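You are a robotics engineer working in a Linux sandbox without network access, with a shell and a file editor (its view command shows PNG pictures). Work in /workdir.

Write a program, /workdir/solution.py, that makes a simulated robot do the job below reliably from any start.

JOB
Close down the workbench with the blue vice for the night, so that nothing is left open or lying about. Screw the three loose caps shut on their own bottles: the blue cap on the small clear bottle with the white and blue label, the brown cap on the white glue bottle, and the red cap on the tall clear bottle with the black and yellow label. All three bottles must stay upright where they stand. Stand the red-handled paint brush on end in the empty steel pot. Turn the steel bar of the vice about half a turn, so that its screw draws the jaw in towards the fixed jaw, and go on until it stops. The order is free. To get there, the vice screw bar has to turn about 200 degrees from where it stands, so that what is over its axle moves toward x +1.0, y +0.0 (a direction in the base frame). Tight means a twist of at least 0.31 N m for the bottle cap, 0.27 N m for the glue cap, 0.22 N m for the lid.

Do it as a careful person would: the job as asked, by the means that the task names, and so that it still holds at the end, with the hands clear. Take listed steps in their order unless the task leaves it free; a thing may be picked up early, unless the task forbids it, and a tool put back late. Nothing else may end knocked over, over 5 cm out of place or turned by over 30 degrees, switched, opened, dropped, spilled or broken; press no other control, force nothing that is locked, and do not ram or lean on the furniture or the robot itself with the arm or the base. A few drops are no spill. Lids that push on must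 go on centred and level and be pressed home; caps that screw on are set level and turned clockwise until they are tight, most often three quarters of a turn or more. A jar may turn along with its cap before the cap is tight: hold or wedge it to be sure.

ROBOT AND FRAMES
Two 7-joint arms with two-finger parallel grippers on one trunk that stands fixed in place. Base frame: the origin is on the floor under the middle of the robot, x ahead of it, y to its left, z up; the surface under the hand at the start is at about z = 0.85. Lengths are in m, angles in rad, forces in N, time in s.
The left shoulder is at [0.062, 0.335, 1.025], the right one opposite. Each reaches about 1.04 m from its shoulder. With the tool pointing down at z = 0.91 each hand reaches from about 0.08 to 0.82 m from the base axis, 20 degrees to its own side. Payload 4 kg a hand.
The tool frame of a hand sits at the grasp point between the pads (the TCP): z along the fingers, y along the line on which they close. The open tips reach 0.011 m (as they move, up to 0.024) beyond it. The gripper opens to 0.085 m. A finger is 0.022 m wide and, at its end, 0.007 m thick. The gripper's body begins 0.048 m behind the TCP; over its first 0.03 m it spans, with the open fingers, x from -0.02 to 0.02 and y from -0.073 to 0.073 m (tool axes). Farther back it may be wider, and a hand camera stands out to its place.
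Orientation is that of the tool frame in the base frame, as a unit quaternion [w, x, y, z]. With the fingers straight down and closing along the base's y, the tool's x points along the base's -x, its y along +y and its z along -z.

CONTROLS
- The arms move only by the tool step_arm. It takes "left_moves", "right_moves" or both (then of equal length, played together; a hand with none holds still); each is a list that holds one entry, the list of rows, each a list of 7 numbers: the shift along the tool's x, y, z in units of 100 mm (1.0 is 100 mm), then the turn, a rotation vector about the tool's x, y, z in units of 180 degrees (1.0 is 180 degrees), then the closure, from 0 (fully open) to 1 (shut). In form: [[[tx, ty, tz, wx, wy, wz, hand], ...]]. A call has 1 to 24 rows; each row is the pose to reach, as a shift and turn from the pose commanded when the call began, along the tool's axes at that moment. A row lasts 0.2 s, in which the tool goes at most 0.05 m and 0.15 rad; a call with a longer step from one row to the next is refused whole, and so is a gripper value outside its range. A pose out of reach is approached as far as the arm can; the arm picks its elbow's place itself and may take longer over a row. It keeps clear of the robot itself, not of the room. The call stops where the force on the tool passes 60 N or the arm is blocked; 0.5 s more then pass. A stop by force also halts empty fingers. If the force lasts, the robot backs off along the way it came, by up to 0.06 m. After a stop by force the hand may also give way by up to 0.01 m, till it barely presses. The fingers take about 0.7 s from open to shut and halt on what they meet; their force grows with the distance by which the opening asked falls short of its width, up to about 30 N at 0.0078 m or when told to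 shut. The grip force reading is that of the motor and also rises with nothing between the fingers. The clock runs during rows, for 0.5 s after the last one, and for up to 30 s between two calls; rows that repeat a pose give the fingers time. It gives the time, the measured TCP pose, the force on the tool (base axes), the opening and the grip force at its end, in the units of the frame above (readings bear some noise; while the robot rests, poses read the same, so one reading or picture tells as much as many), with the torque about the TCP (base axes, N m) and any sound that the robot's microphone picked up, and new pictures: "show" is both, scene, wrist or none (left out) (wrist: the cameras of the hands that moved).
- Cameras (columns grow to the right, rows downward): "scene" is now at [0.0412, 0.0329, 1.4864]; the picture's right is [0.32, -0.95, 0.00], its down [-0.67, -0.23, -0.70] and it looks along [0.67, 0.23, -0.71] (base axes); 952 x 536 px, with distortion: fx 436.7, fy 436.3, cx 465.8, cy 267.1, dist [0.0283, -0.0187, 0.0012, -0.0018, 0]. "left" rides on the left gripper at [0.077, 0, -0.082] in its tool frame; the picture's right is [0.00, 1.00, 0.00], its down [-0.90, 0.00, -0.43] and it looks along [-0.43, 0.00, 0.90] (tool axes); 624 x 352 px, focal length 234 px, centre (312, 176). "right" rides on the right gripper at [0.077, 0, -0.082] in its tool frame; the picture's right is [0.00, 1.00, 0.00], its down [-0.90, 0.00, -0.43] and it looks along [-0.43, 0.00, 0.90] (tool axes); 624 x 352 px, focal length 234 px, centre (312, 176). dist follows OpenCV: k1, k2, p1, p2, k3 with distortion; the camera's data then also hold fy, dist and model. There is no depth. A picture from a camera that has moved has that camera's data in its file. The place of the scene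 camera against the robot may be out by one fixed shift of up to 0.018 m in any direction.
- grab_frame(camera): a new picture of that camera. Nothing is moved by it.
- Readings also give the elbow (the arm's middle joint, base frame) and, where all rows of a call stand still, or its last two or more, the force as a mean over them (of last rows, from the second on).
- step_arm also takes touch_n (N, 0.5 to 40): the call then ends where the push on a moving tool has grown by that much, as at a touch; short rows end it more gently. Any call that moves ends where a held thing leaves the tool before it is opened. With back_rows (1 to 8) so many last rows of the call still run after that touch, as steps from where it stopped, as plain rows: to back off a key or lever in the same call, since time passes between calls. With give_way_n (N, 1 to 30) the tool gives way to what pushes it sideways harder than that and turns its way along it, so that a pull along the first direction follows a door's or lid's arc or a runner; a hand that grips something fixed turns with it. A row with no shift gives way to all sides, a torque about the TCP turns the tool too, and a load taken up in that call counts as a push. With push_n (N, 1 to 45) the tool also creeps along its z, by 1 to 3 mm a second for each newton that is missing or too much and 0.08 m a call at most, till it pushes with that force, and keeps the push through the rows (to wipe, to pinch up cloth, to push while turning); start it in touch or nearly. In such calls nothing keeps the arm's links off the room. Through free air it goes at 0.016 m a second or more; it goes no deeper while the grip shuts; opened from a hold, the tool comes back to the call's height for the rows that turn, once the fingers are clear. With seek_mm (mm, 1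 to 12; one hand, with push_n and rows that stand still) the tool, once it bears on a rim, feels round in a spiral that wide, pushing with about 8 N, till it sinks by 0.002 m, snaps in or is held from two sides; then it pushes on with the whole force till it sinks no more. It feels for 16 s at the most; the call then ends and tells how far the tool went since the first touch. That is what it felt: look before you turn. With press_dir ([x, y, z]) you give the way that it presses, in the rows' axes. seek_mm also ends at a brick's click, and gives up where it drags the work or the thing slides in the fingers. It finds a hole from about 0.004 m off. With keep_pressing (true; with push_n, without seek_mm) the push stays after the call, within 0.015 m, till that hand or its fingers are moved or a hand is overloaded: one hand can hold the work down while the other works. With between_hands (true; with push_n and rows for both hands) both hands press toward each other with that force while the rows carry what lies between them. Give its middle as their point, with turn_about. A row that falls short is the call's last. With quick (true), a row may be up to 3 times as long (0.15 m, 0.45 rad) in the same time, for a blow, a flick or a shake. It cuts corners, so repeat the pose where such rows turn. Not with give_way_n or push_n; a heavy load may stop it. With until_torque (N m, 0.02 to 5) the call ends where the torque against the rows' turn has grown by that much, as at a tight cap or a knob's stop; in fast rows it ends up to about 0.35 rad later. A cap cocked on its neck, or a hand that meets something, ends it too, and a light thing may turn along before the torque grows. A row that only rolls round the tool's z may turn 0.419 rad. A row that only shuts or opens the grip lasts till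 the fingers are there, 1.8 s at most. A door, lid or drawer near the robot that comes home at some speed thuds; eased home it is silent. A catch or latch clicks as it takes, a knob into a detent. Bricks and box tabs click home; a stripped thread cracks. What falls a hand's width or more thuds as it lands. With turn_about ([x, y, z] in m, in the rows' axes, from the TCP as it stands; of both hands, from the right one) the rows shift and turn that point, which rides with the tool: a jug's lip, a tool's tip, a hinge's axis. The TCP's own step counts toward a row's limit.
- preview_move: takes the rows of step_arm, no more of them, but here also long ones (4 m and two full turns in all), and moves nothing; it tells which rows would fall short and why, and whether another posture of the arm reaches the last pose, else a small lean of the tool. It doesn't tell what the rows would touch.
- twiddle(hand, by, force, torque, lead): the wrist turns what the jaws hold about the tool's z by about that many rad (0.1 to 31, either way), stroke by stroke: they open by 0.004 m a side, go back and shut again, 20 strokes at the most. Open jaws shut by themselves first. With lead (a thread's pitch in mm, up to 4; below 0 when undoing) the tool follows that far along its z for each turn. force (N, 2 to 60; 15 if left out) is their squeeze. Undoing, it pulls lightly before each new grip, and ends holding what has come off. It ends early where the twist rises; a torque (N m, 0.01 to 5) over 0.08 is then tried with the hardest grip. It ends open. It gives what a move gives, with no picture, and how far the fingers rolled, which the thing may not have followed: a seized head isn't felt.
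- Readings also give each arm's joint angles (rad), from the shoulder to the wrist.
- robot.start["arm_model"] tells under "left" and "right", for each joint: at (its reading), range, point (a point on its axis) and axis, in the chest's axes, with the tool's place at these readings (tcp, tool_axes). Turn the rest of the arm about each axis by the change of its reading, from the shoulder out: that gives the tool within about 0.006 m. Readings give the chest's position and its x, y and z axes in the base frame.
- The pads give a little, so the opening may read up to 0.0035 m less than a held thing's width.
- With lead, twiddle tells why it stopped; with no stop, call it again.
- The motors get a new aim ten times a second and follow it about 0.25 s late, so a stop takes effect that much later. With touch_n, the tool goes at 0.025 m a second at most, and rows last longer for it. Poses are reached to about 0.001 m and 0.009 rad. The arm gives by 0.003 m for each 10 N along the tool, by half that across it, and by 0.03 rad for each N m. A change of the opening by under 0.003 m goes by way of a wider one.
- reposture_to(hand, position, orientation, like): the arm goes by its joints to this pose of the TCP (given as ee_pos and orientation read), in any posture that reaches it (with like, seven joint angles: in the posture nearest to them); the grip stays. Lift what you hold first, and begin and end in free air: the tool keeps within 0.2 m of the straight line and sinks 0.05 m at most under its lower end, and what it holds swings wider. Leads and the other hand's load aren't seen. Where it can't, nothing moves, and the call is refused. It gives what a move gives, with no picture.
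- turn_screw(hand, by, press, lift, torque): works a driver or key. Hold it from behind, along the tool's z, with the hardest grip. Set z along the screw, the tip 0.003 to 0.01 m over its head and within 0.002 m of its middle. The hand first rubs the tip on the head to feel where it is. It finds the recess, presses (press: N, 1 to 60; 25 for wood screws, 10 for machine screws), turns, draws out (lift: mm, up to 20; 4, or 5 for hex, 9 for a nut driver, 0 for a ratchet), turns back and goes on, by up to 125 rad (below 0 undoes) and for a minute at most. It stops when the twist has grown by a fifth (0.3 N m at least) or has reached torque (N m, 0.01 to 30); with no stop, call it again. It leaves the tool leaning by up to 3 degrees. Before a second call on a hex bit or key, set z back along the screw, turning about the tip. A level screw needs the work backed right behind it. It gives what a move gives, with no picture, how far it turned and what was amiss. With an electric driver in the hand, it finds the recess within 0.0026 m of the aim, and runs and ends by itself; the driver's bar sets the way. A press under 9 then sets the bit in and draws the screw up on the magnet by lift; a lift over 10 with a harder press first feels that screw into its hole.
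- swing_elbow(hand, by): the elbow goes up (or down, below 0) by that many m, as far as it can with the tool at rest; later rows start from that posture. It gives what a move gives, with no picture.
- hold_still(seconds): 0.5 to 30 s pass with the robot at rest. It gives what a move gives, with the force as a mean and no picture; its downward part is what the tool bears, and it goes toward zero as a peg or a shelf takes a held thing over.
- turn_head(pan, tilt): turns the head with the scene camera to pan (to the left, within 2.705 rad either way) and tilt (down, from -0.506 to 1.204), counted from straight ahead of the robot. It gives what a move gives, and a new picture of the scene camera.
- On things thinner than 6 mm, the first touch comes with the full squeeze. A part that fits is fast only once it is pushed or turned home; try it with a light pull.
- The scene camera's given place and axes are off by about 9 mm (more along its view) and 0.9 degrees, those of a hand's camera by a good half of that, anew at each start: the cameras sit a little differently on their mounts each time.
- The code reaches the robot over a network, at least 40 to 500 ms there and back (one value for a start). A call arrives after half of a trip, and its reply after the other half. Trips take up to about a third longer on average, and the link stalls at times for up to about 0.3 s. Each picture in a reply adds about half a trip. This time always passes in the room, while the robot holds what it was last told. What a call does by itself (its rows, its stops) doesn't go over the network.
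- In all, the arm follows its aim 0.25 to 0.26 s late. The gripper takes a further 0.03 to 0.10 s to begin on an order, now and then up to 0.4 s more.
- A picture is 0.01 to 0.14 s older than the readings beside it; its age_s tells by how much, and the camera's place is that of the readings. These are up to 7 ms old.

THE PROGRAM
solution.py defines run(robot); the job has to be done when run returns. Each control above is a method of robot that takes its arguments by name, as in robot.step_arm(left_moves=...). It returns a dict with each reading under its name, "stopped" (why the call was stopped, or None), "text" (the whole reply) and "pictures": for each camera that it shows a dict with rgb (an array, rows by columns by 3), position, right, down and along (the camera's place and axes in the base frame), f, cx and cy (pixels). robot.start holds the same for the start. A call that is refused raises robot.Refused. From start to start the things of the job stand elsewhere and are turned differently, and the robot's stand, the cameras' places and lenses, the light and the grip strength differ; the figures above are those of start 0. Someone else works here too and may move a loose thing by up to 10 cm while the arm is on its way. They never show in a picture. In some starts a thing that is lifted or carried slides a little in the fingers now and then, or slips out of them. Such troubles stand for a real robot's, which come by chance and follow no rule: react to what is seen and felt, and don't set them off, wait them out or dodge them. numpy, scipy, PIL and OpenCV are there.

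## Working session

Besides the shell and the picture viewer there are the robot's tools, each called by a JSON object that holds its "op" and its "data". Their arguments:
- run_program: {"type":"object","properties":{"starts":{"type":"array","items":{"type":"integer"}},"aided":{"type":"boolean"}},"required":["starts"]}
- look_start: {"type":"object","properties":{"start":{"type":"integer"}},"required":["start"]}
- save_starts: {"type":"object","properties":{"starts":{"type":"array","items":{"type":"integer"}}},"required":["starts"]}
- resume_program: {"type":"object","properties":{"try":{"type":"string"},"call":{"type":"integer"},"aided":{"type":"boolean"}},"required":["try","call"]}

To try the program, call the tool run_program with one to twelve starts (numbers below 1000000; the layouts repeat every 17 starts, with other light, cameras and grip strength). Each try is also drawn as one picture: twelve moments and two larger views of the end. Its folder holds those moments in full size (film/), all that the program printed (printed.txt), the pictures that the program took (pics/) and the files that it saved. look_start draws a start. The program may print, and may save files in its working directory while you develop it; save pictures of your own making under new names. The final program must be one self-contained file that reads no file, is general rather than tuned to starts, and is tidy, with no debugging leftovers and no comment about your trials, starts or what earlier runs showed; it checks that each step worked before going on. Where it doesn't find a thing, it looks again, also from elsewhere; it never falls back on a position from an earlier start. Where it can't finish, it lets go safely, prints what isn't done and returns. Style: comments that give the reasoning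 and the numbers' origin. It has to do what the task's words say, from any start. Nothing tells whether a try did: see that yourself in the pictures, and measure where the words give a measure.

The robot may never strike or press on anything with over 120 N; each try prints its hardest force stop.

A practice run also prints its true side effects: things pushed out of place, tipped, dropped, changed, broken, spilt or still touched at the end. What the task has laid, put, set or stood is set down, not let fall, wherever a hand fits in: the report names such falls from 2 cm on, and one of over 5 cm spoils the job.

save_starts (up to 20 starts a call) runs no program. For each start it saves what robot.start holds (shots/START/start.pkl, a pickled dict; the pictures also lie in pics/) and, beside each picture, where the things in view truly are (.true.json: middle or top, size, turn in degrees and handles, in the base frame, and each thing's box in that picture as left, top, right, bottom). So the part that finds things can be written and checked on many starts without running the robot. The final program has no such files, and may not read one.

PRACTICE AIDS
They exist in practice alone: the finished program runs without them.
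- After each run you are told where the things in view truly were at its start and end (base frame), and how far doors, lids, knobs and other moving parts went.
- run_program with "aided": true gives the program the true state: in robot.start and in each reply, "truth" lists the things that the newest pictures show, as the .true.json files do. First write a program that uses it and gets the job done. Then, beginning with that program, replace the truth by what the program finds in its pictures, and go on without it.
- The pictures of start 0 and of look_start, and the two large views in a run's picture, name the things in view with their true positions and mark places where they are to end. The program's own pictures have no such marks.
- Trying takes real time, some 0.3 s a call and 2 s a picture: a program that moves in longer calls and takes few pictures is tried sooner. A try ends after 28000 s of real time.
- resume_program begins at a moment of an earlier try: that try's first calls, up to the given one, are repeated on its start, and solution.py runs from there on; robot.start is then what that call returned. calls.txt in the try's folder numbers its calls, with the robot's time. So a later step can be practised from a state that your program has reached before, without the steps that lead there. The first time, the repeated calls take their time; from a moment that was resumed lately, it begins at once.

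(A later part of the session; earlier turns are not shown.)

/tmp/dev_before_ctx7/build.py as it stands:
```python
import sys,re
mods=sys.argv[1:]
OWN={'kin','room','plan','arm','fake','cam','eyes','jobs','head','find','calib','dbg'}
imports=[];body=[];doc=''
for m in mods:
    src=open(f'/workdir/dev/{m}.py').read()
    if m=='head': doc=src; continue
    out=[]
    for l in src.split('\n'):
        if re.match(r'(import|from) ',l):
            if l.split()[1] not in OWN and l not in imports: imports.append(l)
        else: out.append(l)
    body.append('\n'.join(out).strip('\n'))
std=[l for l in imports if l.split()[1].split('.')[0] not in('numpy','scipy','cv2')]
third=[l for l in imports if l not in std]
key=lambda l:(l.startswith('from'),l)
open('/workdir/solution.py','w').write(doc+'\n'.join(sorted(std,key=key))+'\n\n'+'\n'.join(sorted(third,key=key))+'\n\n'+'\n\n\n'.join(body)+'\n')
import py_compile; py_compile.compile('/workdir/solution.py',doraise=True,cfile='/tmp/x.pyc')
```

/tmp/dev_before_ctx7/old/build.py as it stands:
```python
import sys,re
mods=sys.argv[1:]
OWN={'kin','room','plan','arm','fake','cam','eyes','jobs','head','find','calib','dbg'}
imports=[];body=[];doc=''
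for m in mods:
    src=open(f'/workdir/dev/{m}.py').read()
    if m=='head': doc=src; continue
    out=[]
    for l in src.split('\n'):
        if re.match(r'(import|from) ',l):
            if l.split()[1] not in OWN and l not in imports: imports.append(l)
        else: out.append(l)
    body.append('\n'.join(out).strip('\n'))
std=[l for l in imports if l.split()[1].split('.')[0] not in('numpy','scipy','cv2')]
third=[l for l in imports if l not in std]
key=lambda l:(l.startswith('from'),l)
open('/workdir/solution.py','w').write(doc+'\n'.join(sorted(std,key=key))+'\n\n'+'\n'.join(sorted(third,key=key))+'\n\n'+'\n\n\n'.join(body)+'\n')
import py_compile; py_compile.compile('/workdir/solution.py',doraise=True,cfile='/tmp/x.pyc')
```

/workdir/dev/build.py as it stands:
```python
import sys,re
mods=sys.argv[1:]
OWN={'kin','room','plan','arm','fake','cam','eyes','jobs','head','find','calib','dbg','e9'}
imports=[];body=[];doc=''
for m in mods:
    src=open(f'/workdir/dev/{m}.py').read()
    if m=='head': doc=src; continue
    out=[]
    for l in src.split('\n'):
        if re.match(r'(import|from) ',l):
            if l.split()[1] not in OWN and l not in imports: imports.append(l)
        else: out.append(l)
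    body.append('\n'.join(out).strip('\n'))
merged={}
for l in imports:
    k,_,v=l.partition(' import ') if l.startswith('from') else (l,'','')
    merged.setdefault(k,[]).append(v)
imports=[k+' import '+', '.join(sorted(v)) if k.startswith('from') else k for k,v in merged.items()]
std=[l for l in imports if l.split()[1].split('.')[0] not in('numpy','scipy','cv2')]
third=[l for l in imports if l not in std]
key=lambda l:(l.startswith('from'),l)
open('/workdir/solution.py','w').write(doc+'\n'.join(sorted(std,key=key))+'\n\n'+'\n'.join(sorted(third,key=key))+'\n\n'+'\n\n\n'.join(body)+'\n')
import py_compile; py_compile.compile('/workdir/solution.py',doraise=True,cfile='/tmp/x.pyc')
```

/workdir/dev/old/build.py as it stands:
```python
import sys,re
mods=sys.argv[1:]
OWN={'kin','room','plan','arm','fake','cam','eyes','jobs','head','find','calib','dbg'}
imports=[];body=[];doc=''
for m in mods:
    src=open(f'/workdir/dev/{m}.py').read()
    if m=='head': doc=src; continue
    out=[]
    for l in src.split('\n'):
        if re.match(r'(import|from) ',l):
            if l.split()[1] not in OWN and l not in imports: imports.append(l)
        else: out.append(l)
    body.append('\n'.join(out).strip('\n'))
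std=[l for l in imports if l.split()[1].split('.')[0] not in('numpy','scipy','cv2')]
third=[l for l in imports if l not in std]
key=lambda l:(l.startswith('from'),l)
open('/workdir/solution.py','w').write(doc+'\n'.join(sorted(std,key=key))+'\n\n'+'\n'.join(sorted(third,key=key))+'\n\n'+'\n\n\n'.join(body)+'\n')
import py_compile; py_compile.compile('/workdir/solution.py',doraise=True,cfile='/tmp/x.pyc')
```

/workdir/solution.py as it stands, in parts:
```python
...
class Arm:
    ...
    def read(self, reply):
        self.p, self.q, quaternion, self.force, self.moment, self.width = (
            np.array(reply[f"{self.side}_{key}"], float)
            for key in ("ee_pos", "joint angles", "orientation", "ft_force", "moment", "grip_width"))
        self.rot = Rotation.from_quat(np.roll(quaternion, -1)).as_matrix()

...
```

```bash
cd /workdir/dev; python3 build.py head kin room plan arm cam find eyes jobs; wc -l ../solution.py; awk 'length>120' ../solution.py; python3 unused.py; grep -in "truth\|pickle\|open(" ../solution.py; cp ../solution.py final_v4.py; mkdir -p bak10; cp *.py bak10/ 2>/dev/null
```

```text
2361 ../solution.py
def run
[]
```

```bash
cd /workdir; python3 -c "import ast;ast.parse(open('solution.py').read())"
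```

```text
(no output)
```

{"op": "run_program", "data": {"starts": [224]}}

```text
start 224: the program ran to its end; ended at 640 s after 337 calls; force stops 0; side effects: none; picture: runs/047_start224/film.png
truly, at the start (base frame, m): alcohol bottle middle [0.643, 0.362, 0.924], turned -124.0 degrees; round glue bottle middle [0.368, 0.234, 0.914], turned 0.0 degrees; sugar soap bottle middle [0.95, 0.198, 0.971], turned -72.0 degrees; paint brush middle [0.539, 0.022, 0.856], turned -144.0 degrees; brush pot middle [0.818, 0.044, 0.89], turned -119.0 degrees; foam model stand middle [1.564, -1.463, 0.943], turned -90.0 degrees; vice screw bar middle [0.38, -0.149, 0.896], turned to 200.0 degrees (shut 0.0, open 200.0); vice jaw middle [0.38, -0.074, 0.92], slid to 0.0033 (shut 0.0, open 0.08); wood stain tin middle [0.45, 0.425, 0.909], turned -10.0 degrees
truly, at the end (base frame, m): alcohol bottle middle [0.643, 0.361, 0.924], turned -124.0 degrees; round glue bottle middle [0.367, 0.235, 0.914], turned 2.0 degrees; sugar soap bottle middle [0.951, 0.199, 0.971], turned -72.0 degrees; paint brush middle [0.835, 0.039, 0.924], turned 164.0 degrees; brush pot middle [0.818, 0.044, 0.89], turned -119.0 degrees; foam model stand middle [1.564, -1.463, 0.943], turned -90.0 degrees; vice screw bar middle [0.38, -0.145, 0.896], turned to -0.0 degrees (shut 0.0, open 200.0); glue cap middle [0.367, 0.235, 0.974], turned 2.0 degrees
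truly, parts that move: vice screw bar turns from 0 (shut) to 200 (open) degrees: 200 at the start, -0 to 200 on the way, -0 at the end; vice jaw slides from 0 (shut) to 80 (open) mm: 3.3 at the start, -0 to 3.3 on the way, -0 at the end; left side bench drawer slides from 0 (shut) to 385 (open) mm: 0 at the start, 0 to 0 on the way, 0 at the end
Done closing the glue bottle: tight at 0.43 N m after 264 degrees.
Done closing the small bottle: tight at 0.50 N m after 263 degrees.
Done closing the tall bottle: tight at 0.40 N m after 269 degrees.
Done standing the brush in the pot: it stands on end.
Done closing the vice: at its stop after 199 degrees.
All five jobs are done.
```

View /workdir/runs/047_start224/film.png

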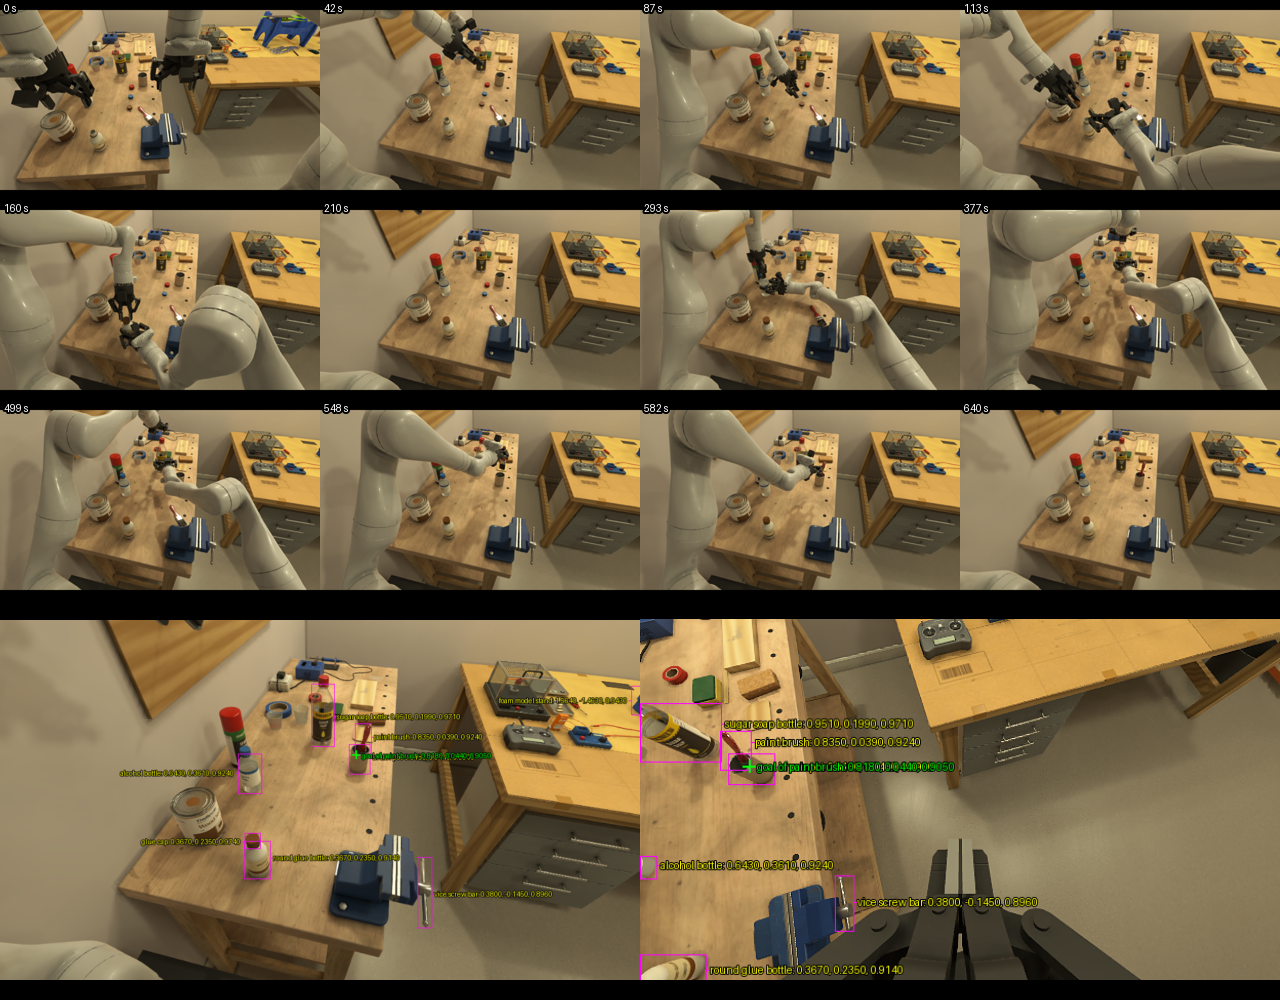

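{"op": "run_program", "data": {"starts": [225,226,227,228,229,230]}}

```text
start 225: the program ran to its end; ended at 603 s after 344 calls; force stops 0; side effects: none; picture: runs/048_start225/film.png
truly, at the start (base frame, m): alcohol bottle middle [0.649, 0.464, 0.924], turned -175.0 degrees; round glue bottle middle [0.326, 0.169, 0.914], turned 150.0 degrees; sugar soap bottle middle [0.802, 0.342, 0.971], turned -70.0 degrees; paint brush middle [0.861, 0.14, 0.856], turned -172.0 degrees; brush pot middle [0.706, 0.213, 0.89], turned 92.0 degrees; foam model stand middle [1.564, -1.463, 0.943], turned -90.0 degrees; vice screw bar middle [0.38, -0.149, 0.896], turned to 200.0 degrees (shut 0.0, open 200.0); vice jaw middle [0.38, -0.074, 0.92], slid to 0.0033 (shut 0.0, open 0.08); glue cap middle [0.565, 0.12, 0.858], turned -90.0 degrees; wood stain tin middle [0.45, 0.425, 0.909], turned -10.0 degrees; bottle cap middle [0.655, 0.12, 0.858], turned -90.0 degrees
truly, at the end (base frame, m): alcohol bottle middle [0.65, 0.464, 0.924], turned -175.0 degrees; round glue bottle middle [0.326, 0.169, 0.914], turned 150.0 degrees; sugar soap bottle middle [0.802, 0.342, 0.971], turned -71.0 degrees; paint brush middle [0.704, 0.214, 0.931], turned -11.0 degrees; brush pot middle [0.706, 0.213, 0.89], turned 92.0 degrees; foam model stand middle [1.564, -1.463, 0.943], turned -90.0 degrees; vice screw bar middle [0.38, -0.145, 0.896], turned to 0.0 degrees (shut 0.0, open 200.0); glue cap middle [0.326, 0.169, 0.974], turned 27.0 degrees
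truly, parts that move: vice screw bar turns from 0 (shut) to 200 (open) degrees: 200 at the start, -0 to 200 on the way, 0 at the end; vice jaw slides from 0 (shut) to 80 (open) mm: 3.3 at the start, -0 to 3.3 on the way, -0 at the end; left side bench drawer slides from 0 (shut) to 385 (open) mm: 0 at the start, 0 to 0 on the way, 0 at the end
Done closing the glue bottle: tight at 0.45 N m after 263 degrees.
Done closing the small bottle: tight at 0.49 N m after 262 degrees.
Done closing the tall bottle: tight at 0.42 N m after 265 degrees.
While standing the brush in the pot: the brush has slipped out of the fingers.
Done standing the brush in the pot: it stands on end.
Done closing the vice: at its stop after 199 degrees.
All five jobs are done.

start 226: the program ran to its end; ended at 567 s after 348 calls; force stops 0; side effects: none; picture: runs/048_start226/film.png
truly, at the start (base frame, m): alcohol bottle middle [0.702, 0.417, 0.924], turned 120.0 degrees; round glue bottle middle [0.555, 0.351, 0.914], turned 122.0 degrees; sugar soap bottle middle [0.853, 0.314, 0.971], turned -146.0 degrees; paint brush middle [0.566, 0.116, 0.856], turned 7.0 degrees; brush pot middle [0.723, 0.014, 0.89], turned -14.0 degrees; vice screw bar middle [0.43, -0.099, 0.896], turned to 200.0 degrees (shut 0.0, open 200.0); vice jaw middle [0.43, -0.024, 0.92], slid to 0.0033 (shut 0.0, open 0.08)
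truly, at the end (base frame, m): alcohol bottle middle [0.702, 0.417, 0.924], turned 120.0 degrees; round glue bottle middle [0.555, 0.351, 0.914], turned 121.0 degrees; sugar soap bottle middle [0.854, 0.315, 0.971], turned -146.0 degrees; paint brush middle [0.71, 0.025, 0.924], turned -40.0 degrees; brush pot middle [0.723, 0.014, 0.89], turned -14.0 degrees; vice screw bar middle [0.43, -0.095, 0.896], turned to -0.0 degrees (shut 0.0, open 200.0)
truly, parts that move: vice screw bar turns from 0 (shut) to 200 (open) degrees: 200 at the start, -0 to 200 on the way, -0 at the end; vice jaw slides from 0 (shut) to 80 (open) mm: 3.3 at the start, -0 to 3.3 on the way, 0 at the end; left side bench drawer slides from 0 (shut) to 385 (open) mm: 0 at the start, 0 to 0 on the way, 0 at the end
Done closing the glue bottle: tight at 0.45 N m after 263 degrees.
Done closing the small bottle: tight at 0.46 N m after 263 degrees.
Done closing the tall bottle: tight at 0.41 N m after 267 degrees.
While standing the brush in the pot: the brush has slipped out of the fingers.
Done standing the brush in the pot: it stands on end.
Done closing the vice: at its stop after 199 degrees.
All five jobs are done.

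start 227: the program ran to its end; ended at 505 s after 309 calls; force stops 0; side effects: none; picture: runs/048_start227/film.png
truly, at the start (base frame, m): alcohol bottle middle [0.573, 0.318, 0.924], turned -82.0 degrees; round glue bottle middle [0.417, 0.236, 0.914], turned 70.0 degrees; sugar soap bottle middle [0.714, 0.33, 0.971], turned -174.0 degrees; paint brush middle [0.554, 0.031, 0.856], turned -161.0 degrees; brush pot middle [0.891, 0.26, 0.89], turned 39.0 degrees; foam model stand middle [1.565, -1.412, 0.943], turned -90.0 degrees; vice screw bar middle [0.38, -0.098, 0.896], turned to 200.0 degrees (shut 0.0, open 200.0); vice jaw middle [0.38, -0.024, 0.92], slid to 0.0033 (shut 0.0, open 0.08); wood stain tin middle [0.45, 0.475, 0.909], turned -10.0 degrees; glue cap middle [0.422, 0.17, 0.858], turned -90.0 degrees; bottle cap middle [0.512, 0.17, 0.858], turned -90.0 degrees; lid middle [0.602, 0.17, 0.861], turned -90.0 degrees
truly, at the end (base frame, m): alcohol bottle middle [0.572, 0.319, 0.924], turned -82.0 degrees; round glue bottle middle [0.417, 0.235, 0.914], turned 69.0 degrees; sugar soap bottle middle [0.714, 0.33, 0.971], turned -173.0 degrees; paint brush middle [0.89, 0.258, 0.931], turned 39.0 degrees; brush pot middle [0.891, 0.26, 0.89], turned 39.0 degrees; vice screw bar middle [0.38, -0.095, 0.896], turned to -0.0 degrees (shut 0.0, open 200.0); glue cap middle [0.417, 0.235, 0.974], turned 123.0 degrees; bottle cap middle [0.572, 0.319, 0.994], turned 36.0 degrees; lid middle [0.714, 0.33, 1.086], turned 81.0 degrees
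truly, parts that move: vice screw bar turns from 0 (shut) to 200 (open) degrees: 200 at the start, -0 to 200 on the way, -0 at the end; vice jaw slides from 0 (shut) to 80 (open) mm: 3.3 at the start, -0 to 3.3 on the way, 0 at the end; left side bench drawer slides from 0 (shut) to 385 (open) mm: 0 at the start, 0 to 0 on the way, 0 at the end
Done closing the glue bottle: tight at 0.42 N m after 261 degrees.
Done closing the small bottle: tight at 0.57 N m after 263 degrees.
Done closing the tall bottle: tight at 0.40 N m after 264 degrees.
Done standing the brush in the pot: it stands on end.
Done closing the vice: at its stop after 201 degrees.
All five jobs are done.

start 228: the program ran to its end; ended at 625 s after 401 calls; force stops 0; side effects: none; picture: runs/048_start228/film.png
truly, at the start (base frame, m): alcohol bottle middle [0.513, 0.21, 0.924], turned -59.0 degrees; round glue bottle middle [0.329, 0.423, 0.914], turned -144.0 degrees; sugar soap bottle middle [0.631, 0.427, 0.971], turned 176.0 degrees; paint brush middle [0.564, -0.009, 0.856], turned -134.0 degrees; brush pot middle [0.69, 0.007, 0.89], turned -46.0 degrees; vice screw bar middle [0.38, -0.149, 0.896], turned to 200.0 degrees (shut 0.0, open 200.0); vice jaw middle [0.38, -0.074, 0.92], slid to 0.0033 (shut 0.0, open 0.08); bottle cap middle [0.501, 0.12, 0.858], turned -90.0 degrees; glue cap middle [0.411, 0.12, 0.858], turned -90.0 degrees; lid middle [0.591, 0.12, 0.861], turned -90.0 degrees; wood stain tin middle [0.45, 0.425, 0.909], turned -10.0 degrees
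truly, at the end (base frame, m): alcohol bottle middle [0.514, 0.209, 0.924], turned -60.0 degrees; round glue bottle middle [0.329, 0.423, 0.914], turned -144.0 degrees; sugar soap bottle middle [0.631, 0.427, 0.971], turned 176.0 degrees; paint brush middle [0.69, 0.007, 0.931], turned 73.0 degrees; brush pot middle [0.69, 0.007, 0.89], turned -46.0 degrees; vice screw bar middle [0.38, -0.145, 0.896], turned to -0.0 degrees (shut 0.0, open 200.0); lid middle [0.631, 0.427, 1.086], turned 23.0 degrees; bottle cap middle [0.514, 0.209, 0.994], turned 129.0 degrees; glue cap middle [0.329, 0.423, 0.974], turned 10.0 degrees
truly, parts that move: vice screw bar turns from 0 (shut) to 200 (open) degrees: 200 at the start, -0 to 200 on the way, -0 at the end; vice jaw slides from 0 (shut) to 80 (open) mm: 3.3 at the start, -0 to 3.3 on the way, -0 at the end; left side bench drawer slides from 0 (shut) to 385 (open) mm: 0 at the start, 0 to 0 on the way, 0 at the end
Done closing the glue bottle: tight at 0.47 N m after 264 degrees.
Done closing the small bottle: tight at 0.49 N m after 264 degrees.
Done closing the tall bottle: tight at 0.42 N m after 262 degrees.
While standing the brush in the pot: the right arm was stopped on its way: stopped (right hand): the held thing left the tool; the commanded pose is now the measured one.
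While standing the brush in the pot: the brush has slipped out of the fingers.
While standing the brush in the pot: the right arm was stopped on its way: stopped (right hand): the held thing left the tool; the commanded pose is now the measured one.
Done standing the brush in the pot: it stands on end.
Done closing the vice: at its stop after 201 degrees.
All five jobs are done.

start 229: the program ran to its end; ended at 514 s after 319 calls; force stops 0; side effects: none; picture: runs/048_start229/film.png
truly, at the start (base frame, m): alcohol bottle middle [0.758, -0.164, 0.924], turned 91.0 degrees; round glue bottle middle [0.406, 0.161, 0.914], turned 127.0 degrees; sugar soap bottle middle [0.904, 0.148, 0.971], turned -174.0 degrees; paint brush middle [0.519, -0.113, 0.856], turned -110.0 degrees; brush pot middle [0.957, -0.138, 0.89], turned -64.0 degrees; vice screw bar middle [0.305, -0.091, 0.896], turned to 200.0 degrees (shut 0.0, open 200.0); vice jaw middle [0.358, -0.038, 0.92], slid to 0.0033 (shut 0.0, open 0.08); glue cap middle [0.555, 0.039, 0.858], turned -135.0 degrees
truly, at the end (base frame, m): alcohol bottle middle [0.758, -0.165, 0.924], turned 92.0 degrees; round glue bottle middle [0.407, 0.162, 0.914], turned 128.0 degrees; sugar soap bottle middle [0.906, 0.149, 0.971], turned -173.0 degrees; paint brush middle [0.956, -0.138, 0.931], turned -27.0 degrees; brush pot middle [0.957, -0.138, 0.89], turned -64.0 degrees; vice screw bar middle [0.307, -0.088, 0.896], turned to -0.0 degrees (shut 0.0, open 200.0); glue cap middle [0.407, 0.162, 0.974], turned -33.0 degrees
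truly, parts that move: vice screw bar turns from 0 (shut) to 200 (open) degrees: 200 at the start, -0 to 200 on the way, -0 at the end; vice jaw slides from 0 (shut) to 80 (open) mm: 3.3 at the start, -0 to 3.3 on the way, -0 at the end; left side bench drawer slides from 0 (shut) to 385 (open) mm: 0 at the start, 0 to 0 on the way, 0 at the end
Done closing the glue bottle: tight at 0.41 N m after 263 degrees.
Done closing the small bottle: tight at 0.45 N m after 263 degrees.
Done closing the tall bottle: tight at 0.40 N m after 263 degrees.
Done standing the brush in the pot: it stands on end.
Done closing the vice: at its stop after 202 degrees.
All five jobs are done.

start 230: the program ran to its end; ended at 572 s after 316 calls; force stops 0; side effects: none; picture: runs/048_start230/film.png
truly, at the start (base frame, m): alcohol bottle middle [0.654, 0.303, 0.924], turned -165.0 degrees; round glue bottle middle [0.447, 0.157, 0.914], turned 173.0 degrees; sugar soap bottle middle [0.712, 0.143, 0.971], turned 14.0 degrees; paint brush middle [0.595, -0.066, 0.856], turned -80.0 degrees; brush pot middle [0.787, -0.094, 0.89], turned -111.0 degrees; foam model stand middle [1.565, -1.512, 0.943], turned -90.0 degrees; vice screw bar middle [0.38, -0.198, 0.896], turned to 200.0 degrees (shut 0.0, open 200.0); vice jaw middle [0.38, -0.124, 0.92], slid to 0.0033 (shut 0.0, open 0.08); wood stain tin middle [0.45, 0.375, 0.909], turned -10.0 degrees; glue cap middle [0.384, 0.07, 0.858], turned -90.0 degrees; bottle cap middle [0.474, 0.07, 0.858], turned -90.0 degrees; lid middle [0.564, 0.07, 0.861], turned -90.0 degrees
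truly, at the end (base frame, m): alcohol bottle middle [0.654, 0.303, 0.924], turned -166.0 degrees; round glue bottle middle [0.448, 0.156, 0.914], turned 172.0 degrees; sugar soap bottle middle [0.712, 0.143, 0.971], turned 14.0 degrees; paint brush middle [0.787, -0.094, 0.931], turned -17.0 degrees; brush pot middle [0.787, -0.094, 0.89], turned -111.0 degrees; foam model stand middle [1.565, -1.512, 0.943], turned -90.0 degrees; vice screw bar middle [0.38, -0.195, 0.896], turned to -0.0 degrees (shut 0.0, open 200.0); glue cap middle [0.448, 0.156, 0.974], turned -82.0 degrees
truly, parts that move: vice screw bar turns from 0 (shut) to 200 (open) degrees: 200 at the start, -0 to 200 on the way, -0 at the end; vice jaw slides from 0 (shut) to 80 (open) mm: 3.3 at the start, -0 to 3.3 on the way, -0 at the end; left side bench drawer slides from 0 (shut) to 385 (open) mm: 0 at the start, 0 to 0 on the way, 0 at the end
Done closing the glue bottle: tight at 0.47 N m after 263 degrees.
Done closing the small bottle: tight at 0.45 N m after 260 degrees.
Done closing the tall bottle: tight at 0.36 N m after 263 degrees.
While standing the brush in the pot: the pot is not quite as it was seen before.
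Done standing the brush in the pot: it stands on end.
Done closing the vice: at its stop after 199 degrees.
All five jobs are done.
```

```bash
cd /workdir/dev; cat ends.py; python3 ends.py 048
```

```text
"""ends.py RUNPREFIX: the bench in the last film frame of each try -> dev/v.jpg"""
import sys,glob,cv2,numpy as np
ims=[]
for d in sorted(sum((glob.glob(f'/workdir/runs/{p}*') for p in sys.argv[1:]),[])):
    im=cv2.imread(sorted(glob.glob(d+'/film/*.png'))[-1]); h,w=im.shape[:2]
    im=cv2.resize(im[int(.08*h):int(.9*h),int(.2*w):int(.72*w)],(560,500),interpolation=cv2.INTER_CUBIC)
    cv2.putText(im,d.split('/')[-1],(4,18),0,.6,(0,255,0),2); ims.append(im)
c=min(3,len(ims)); ims+=[0*ims[0]]*(-len(ims)%c)
cv2.imwrite('/workdir/dev/v.jpg',np.vstack([np.hstack(ims[i:i+c]) for i in range(0,len(ims),c)]),[1,93])
```

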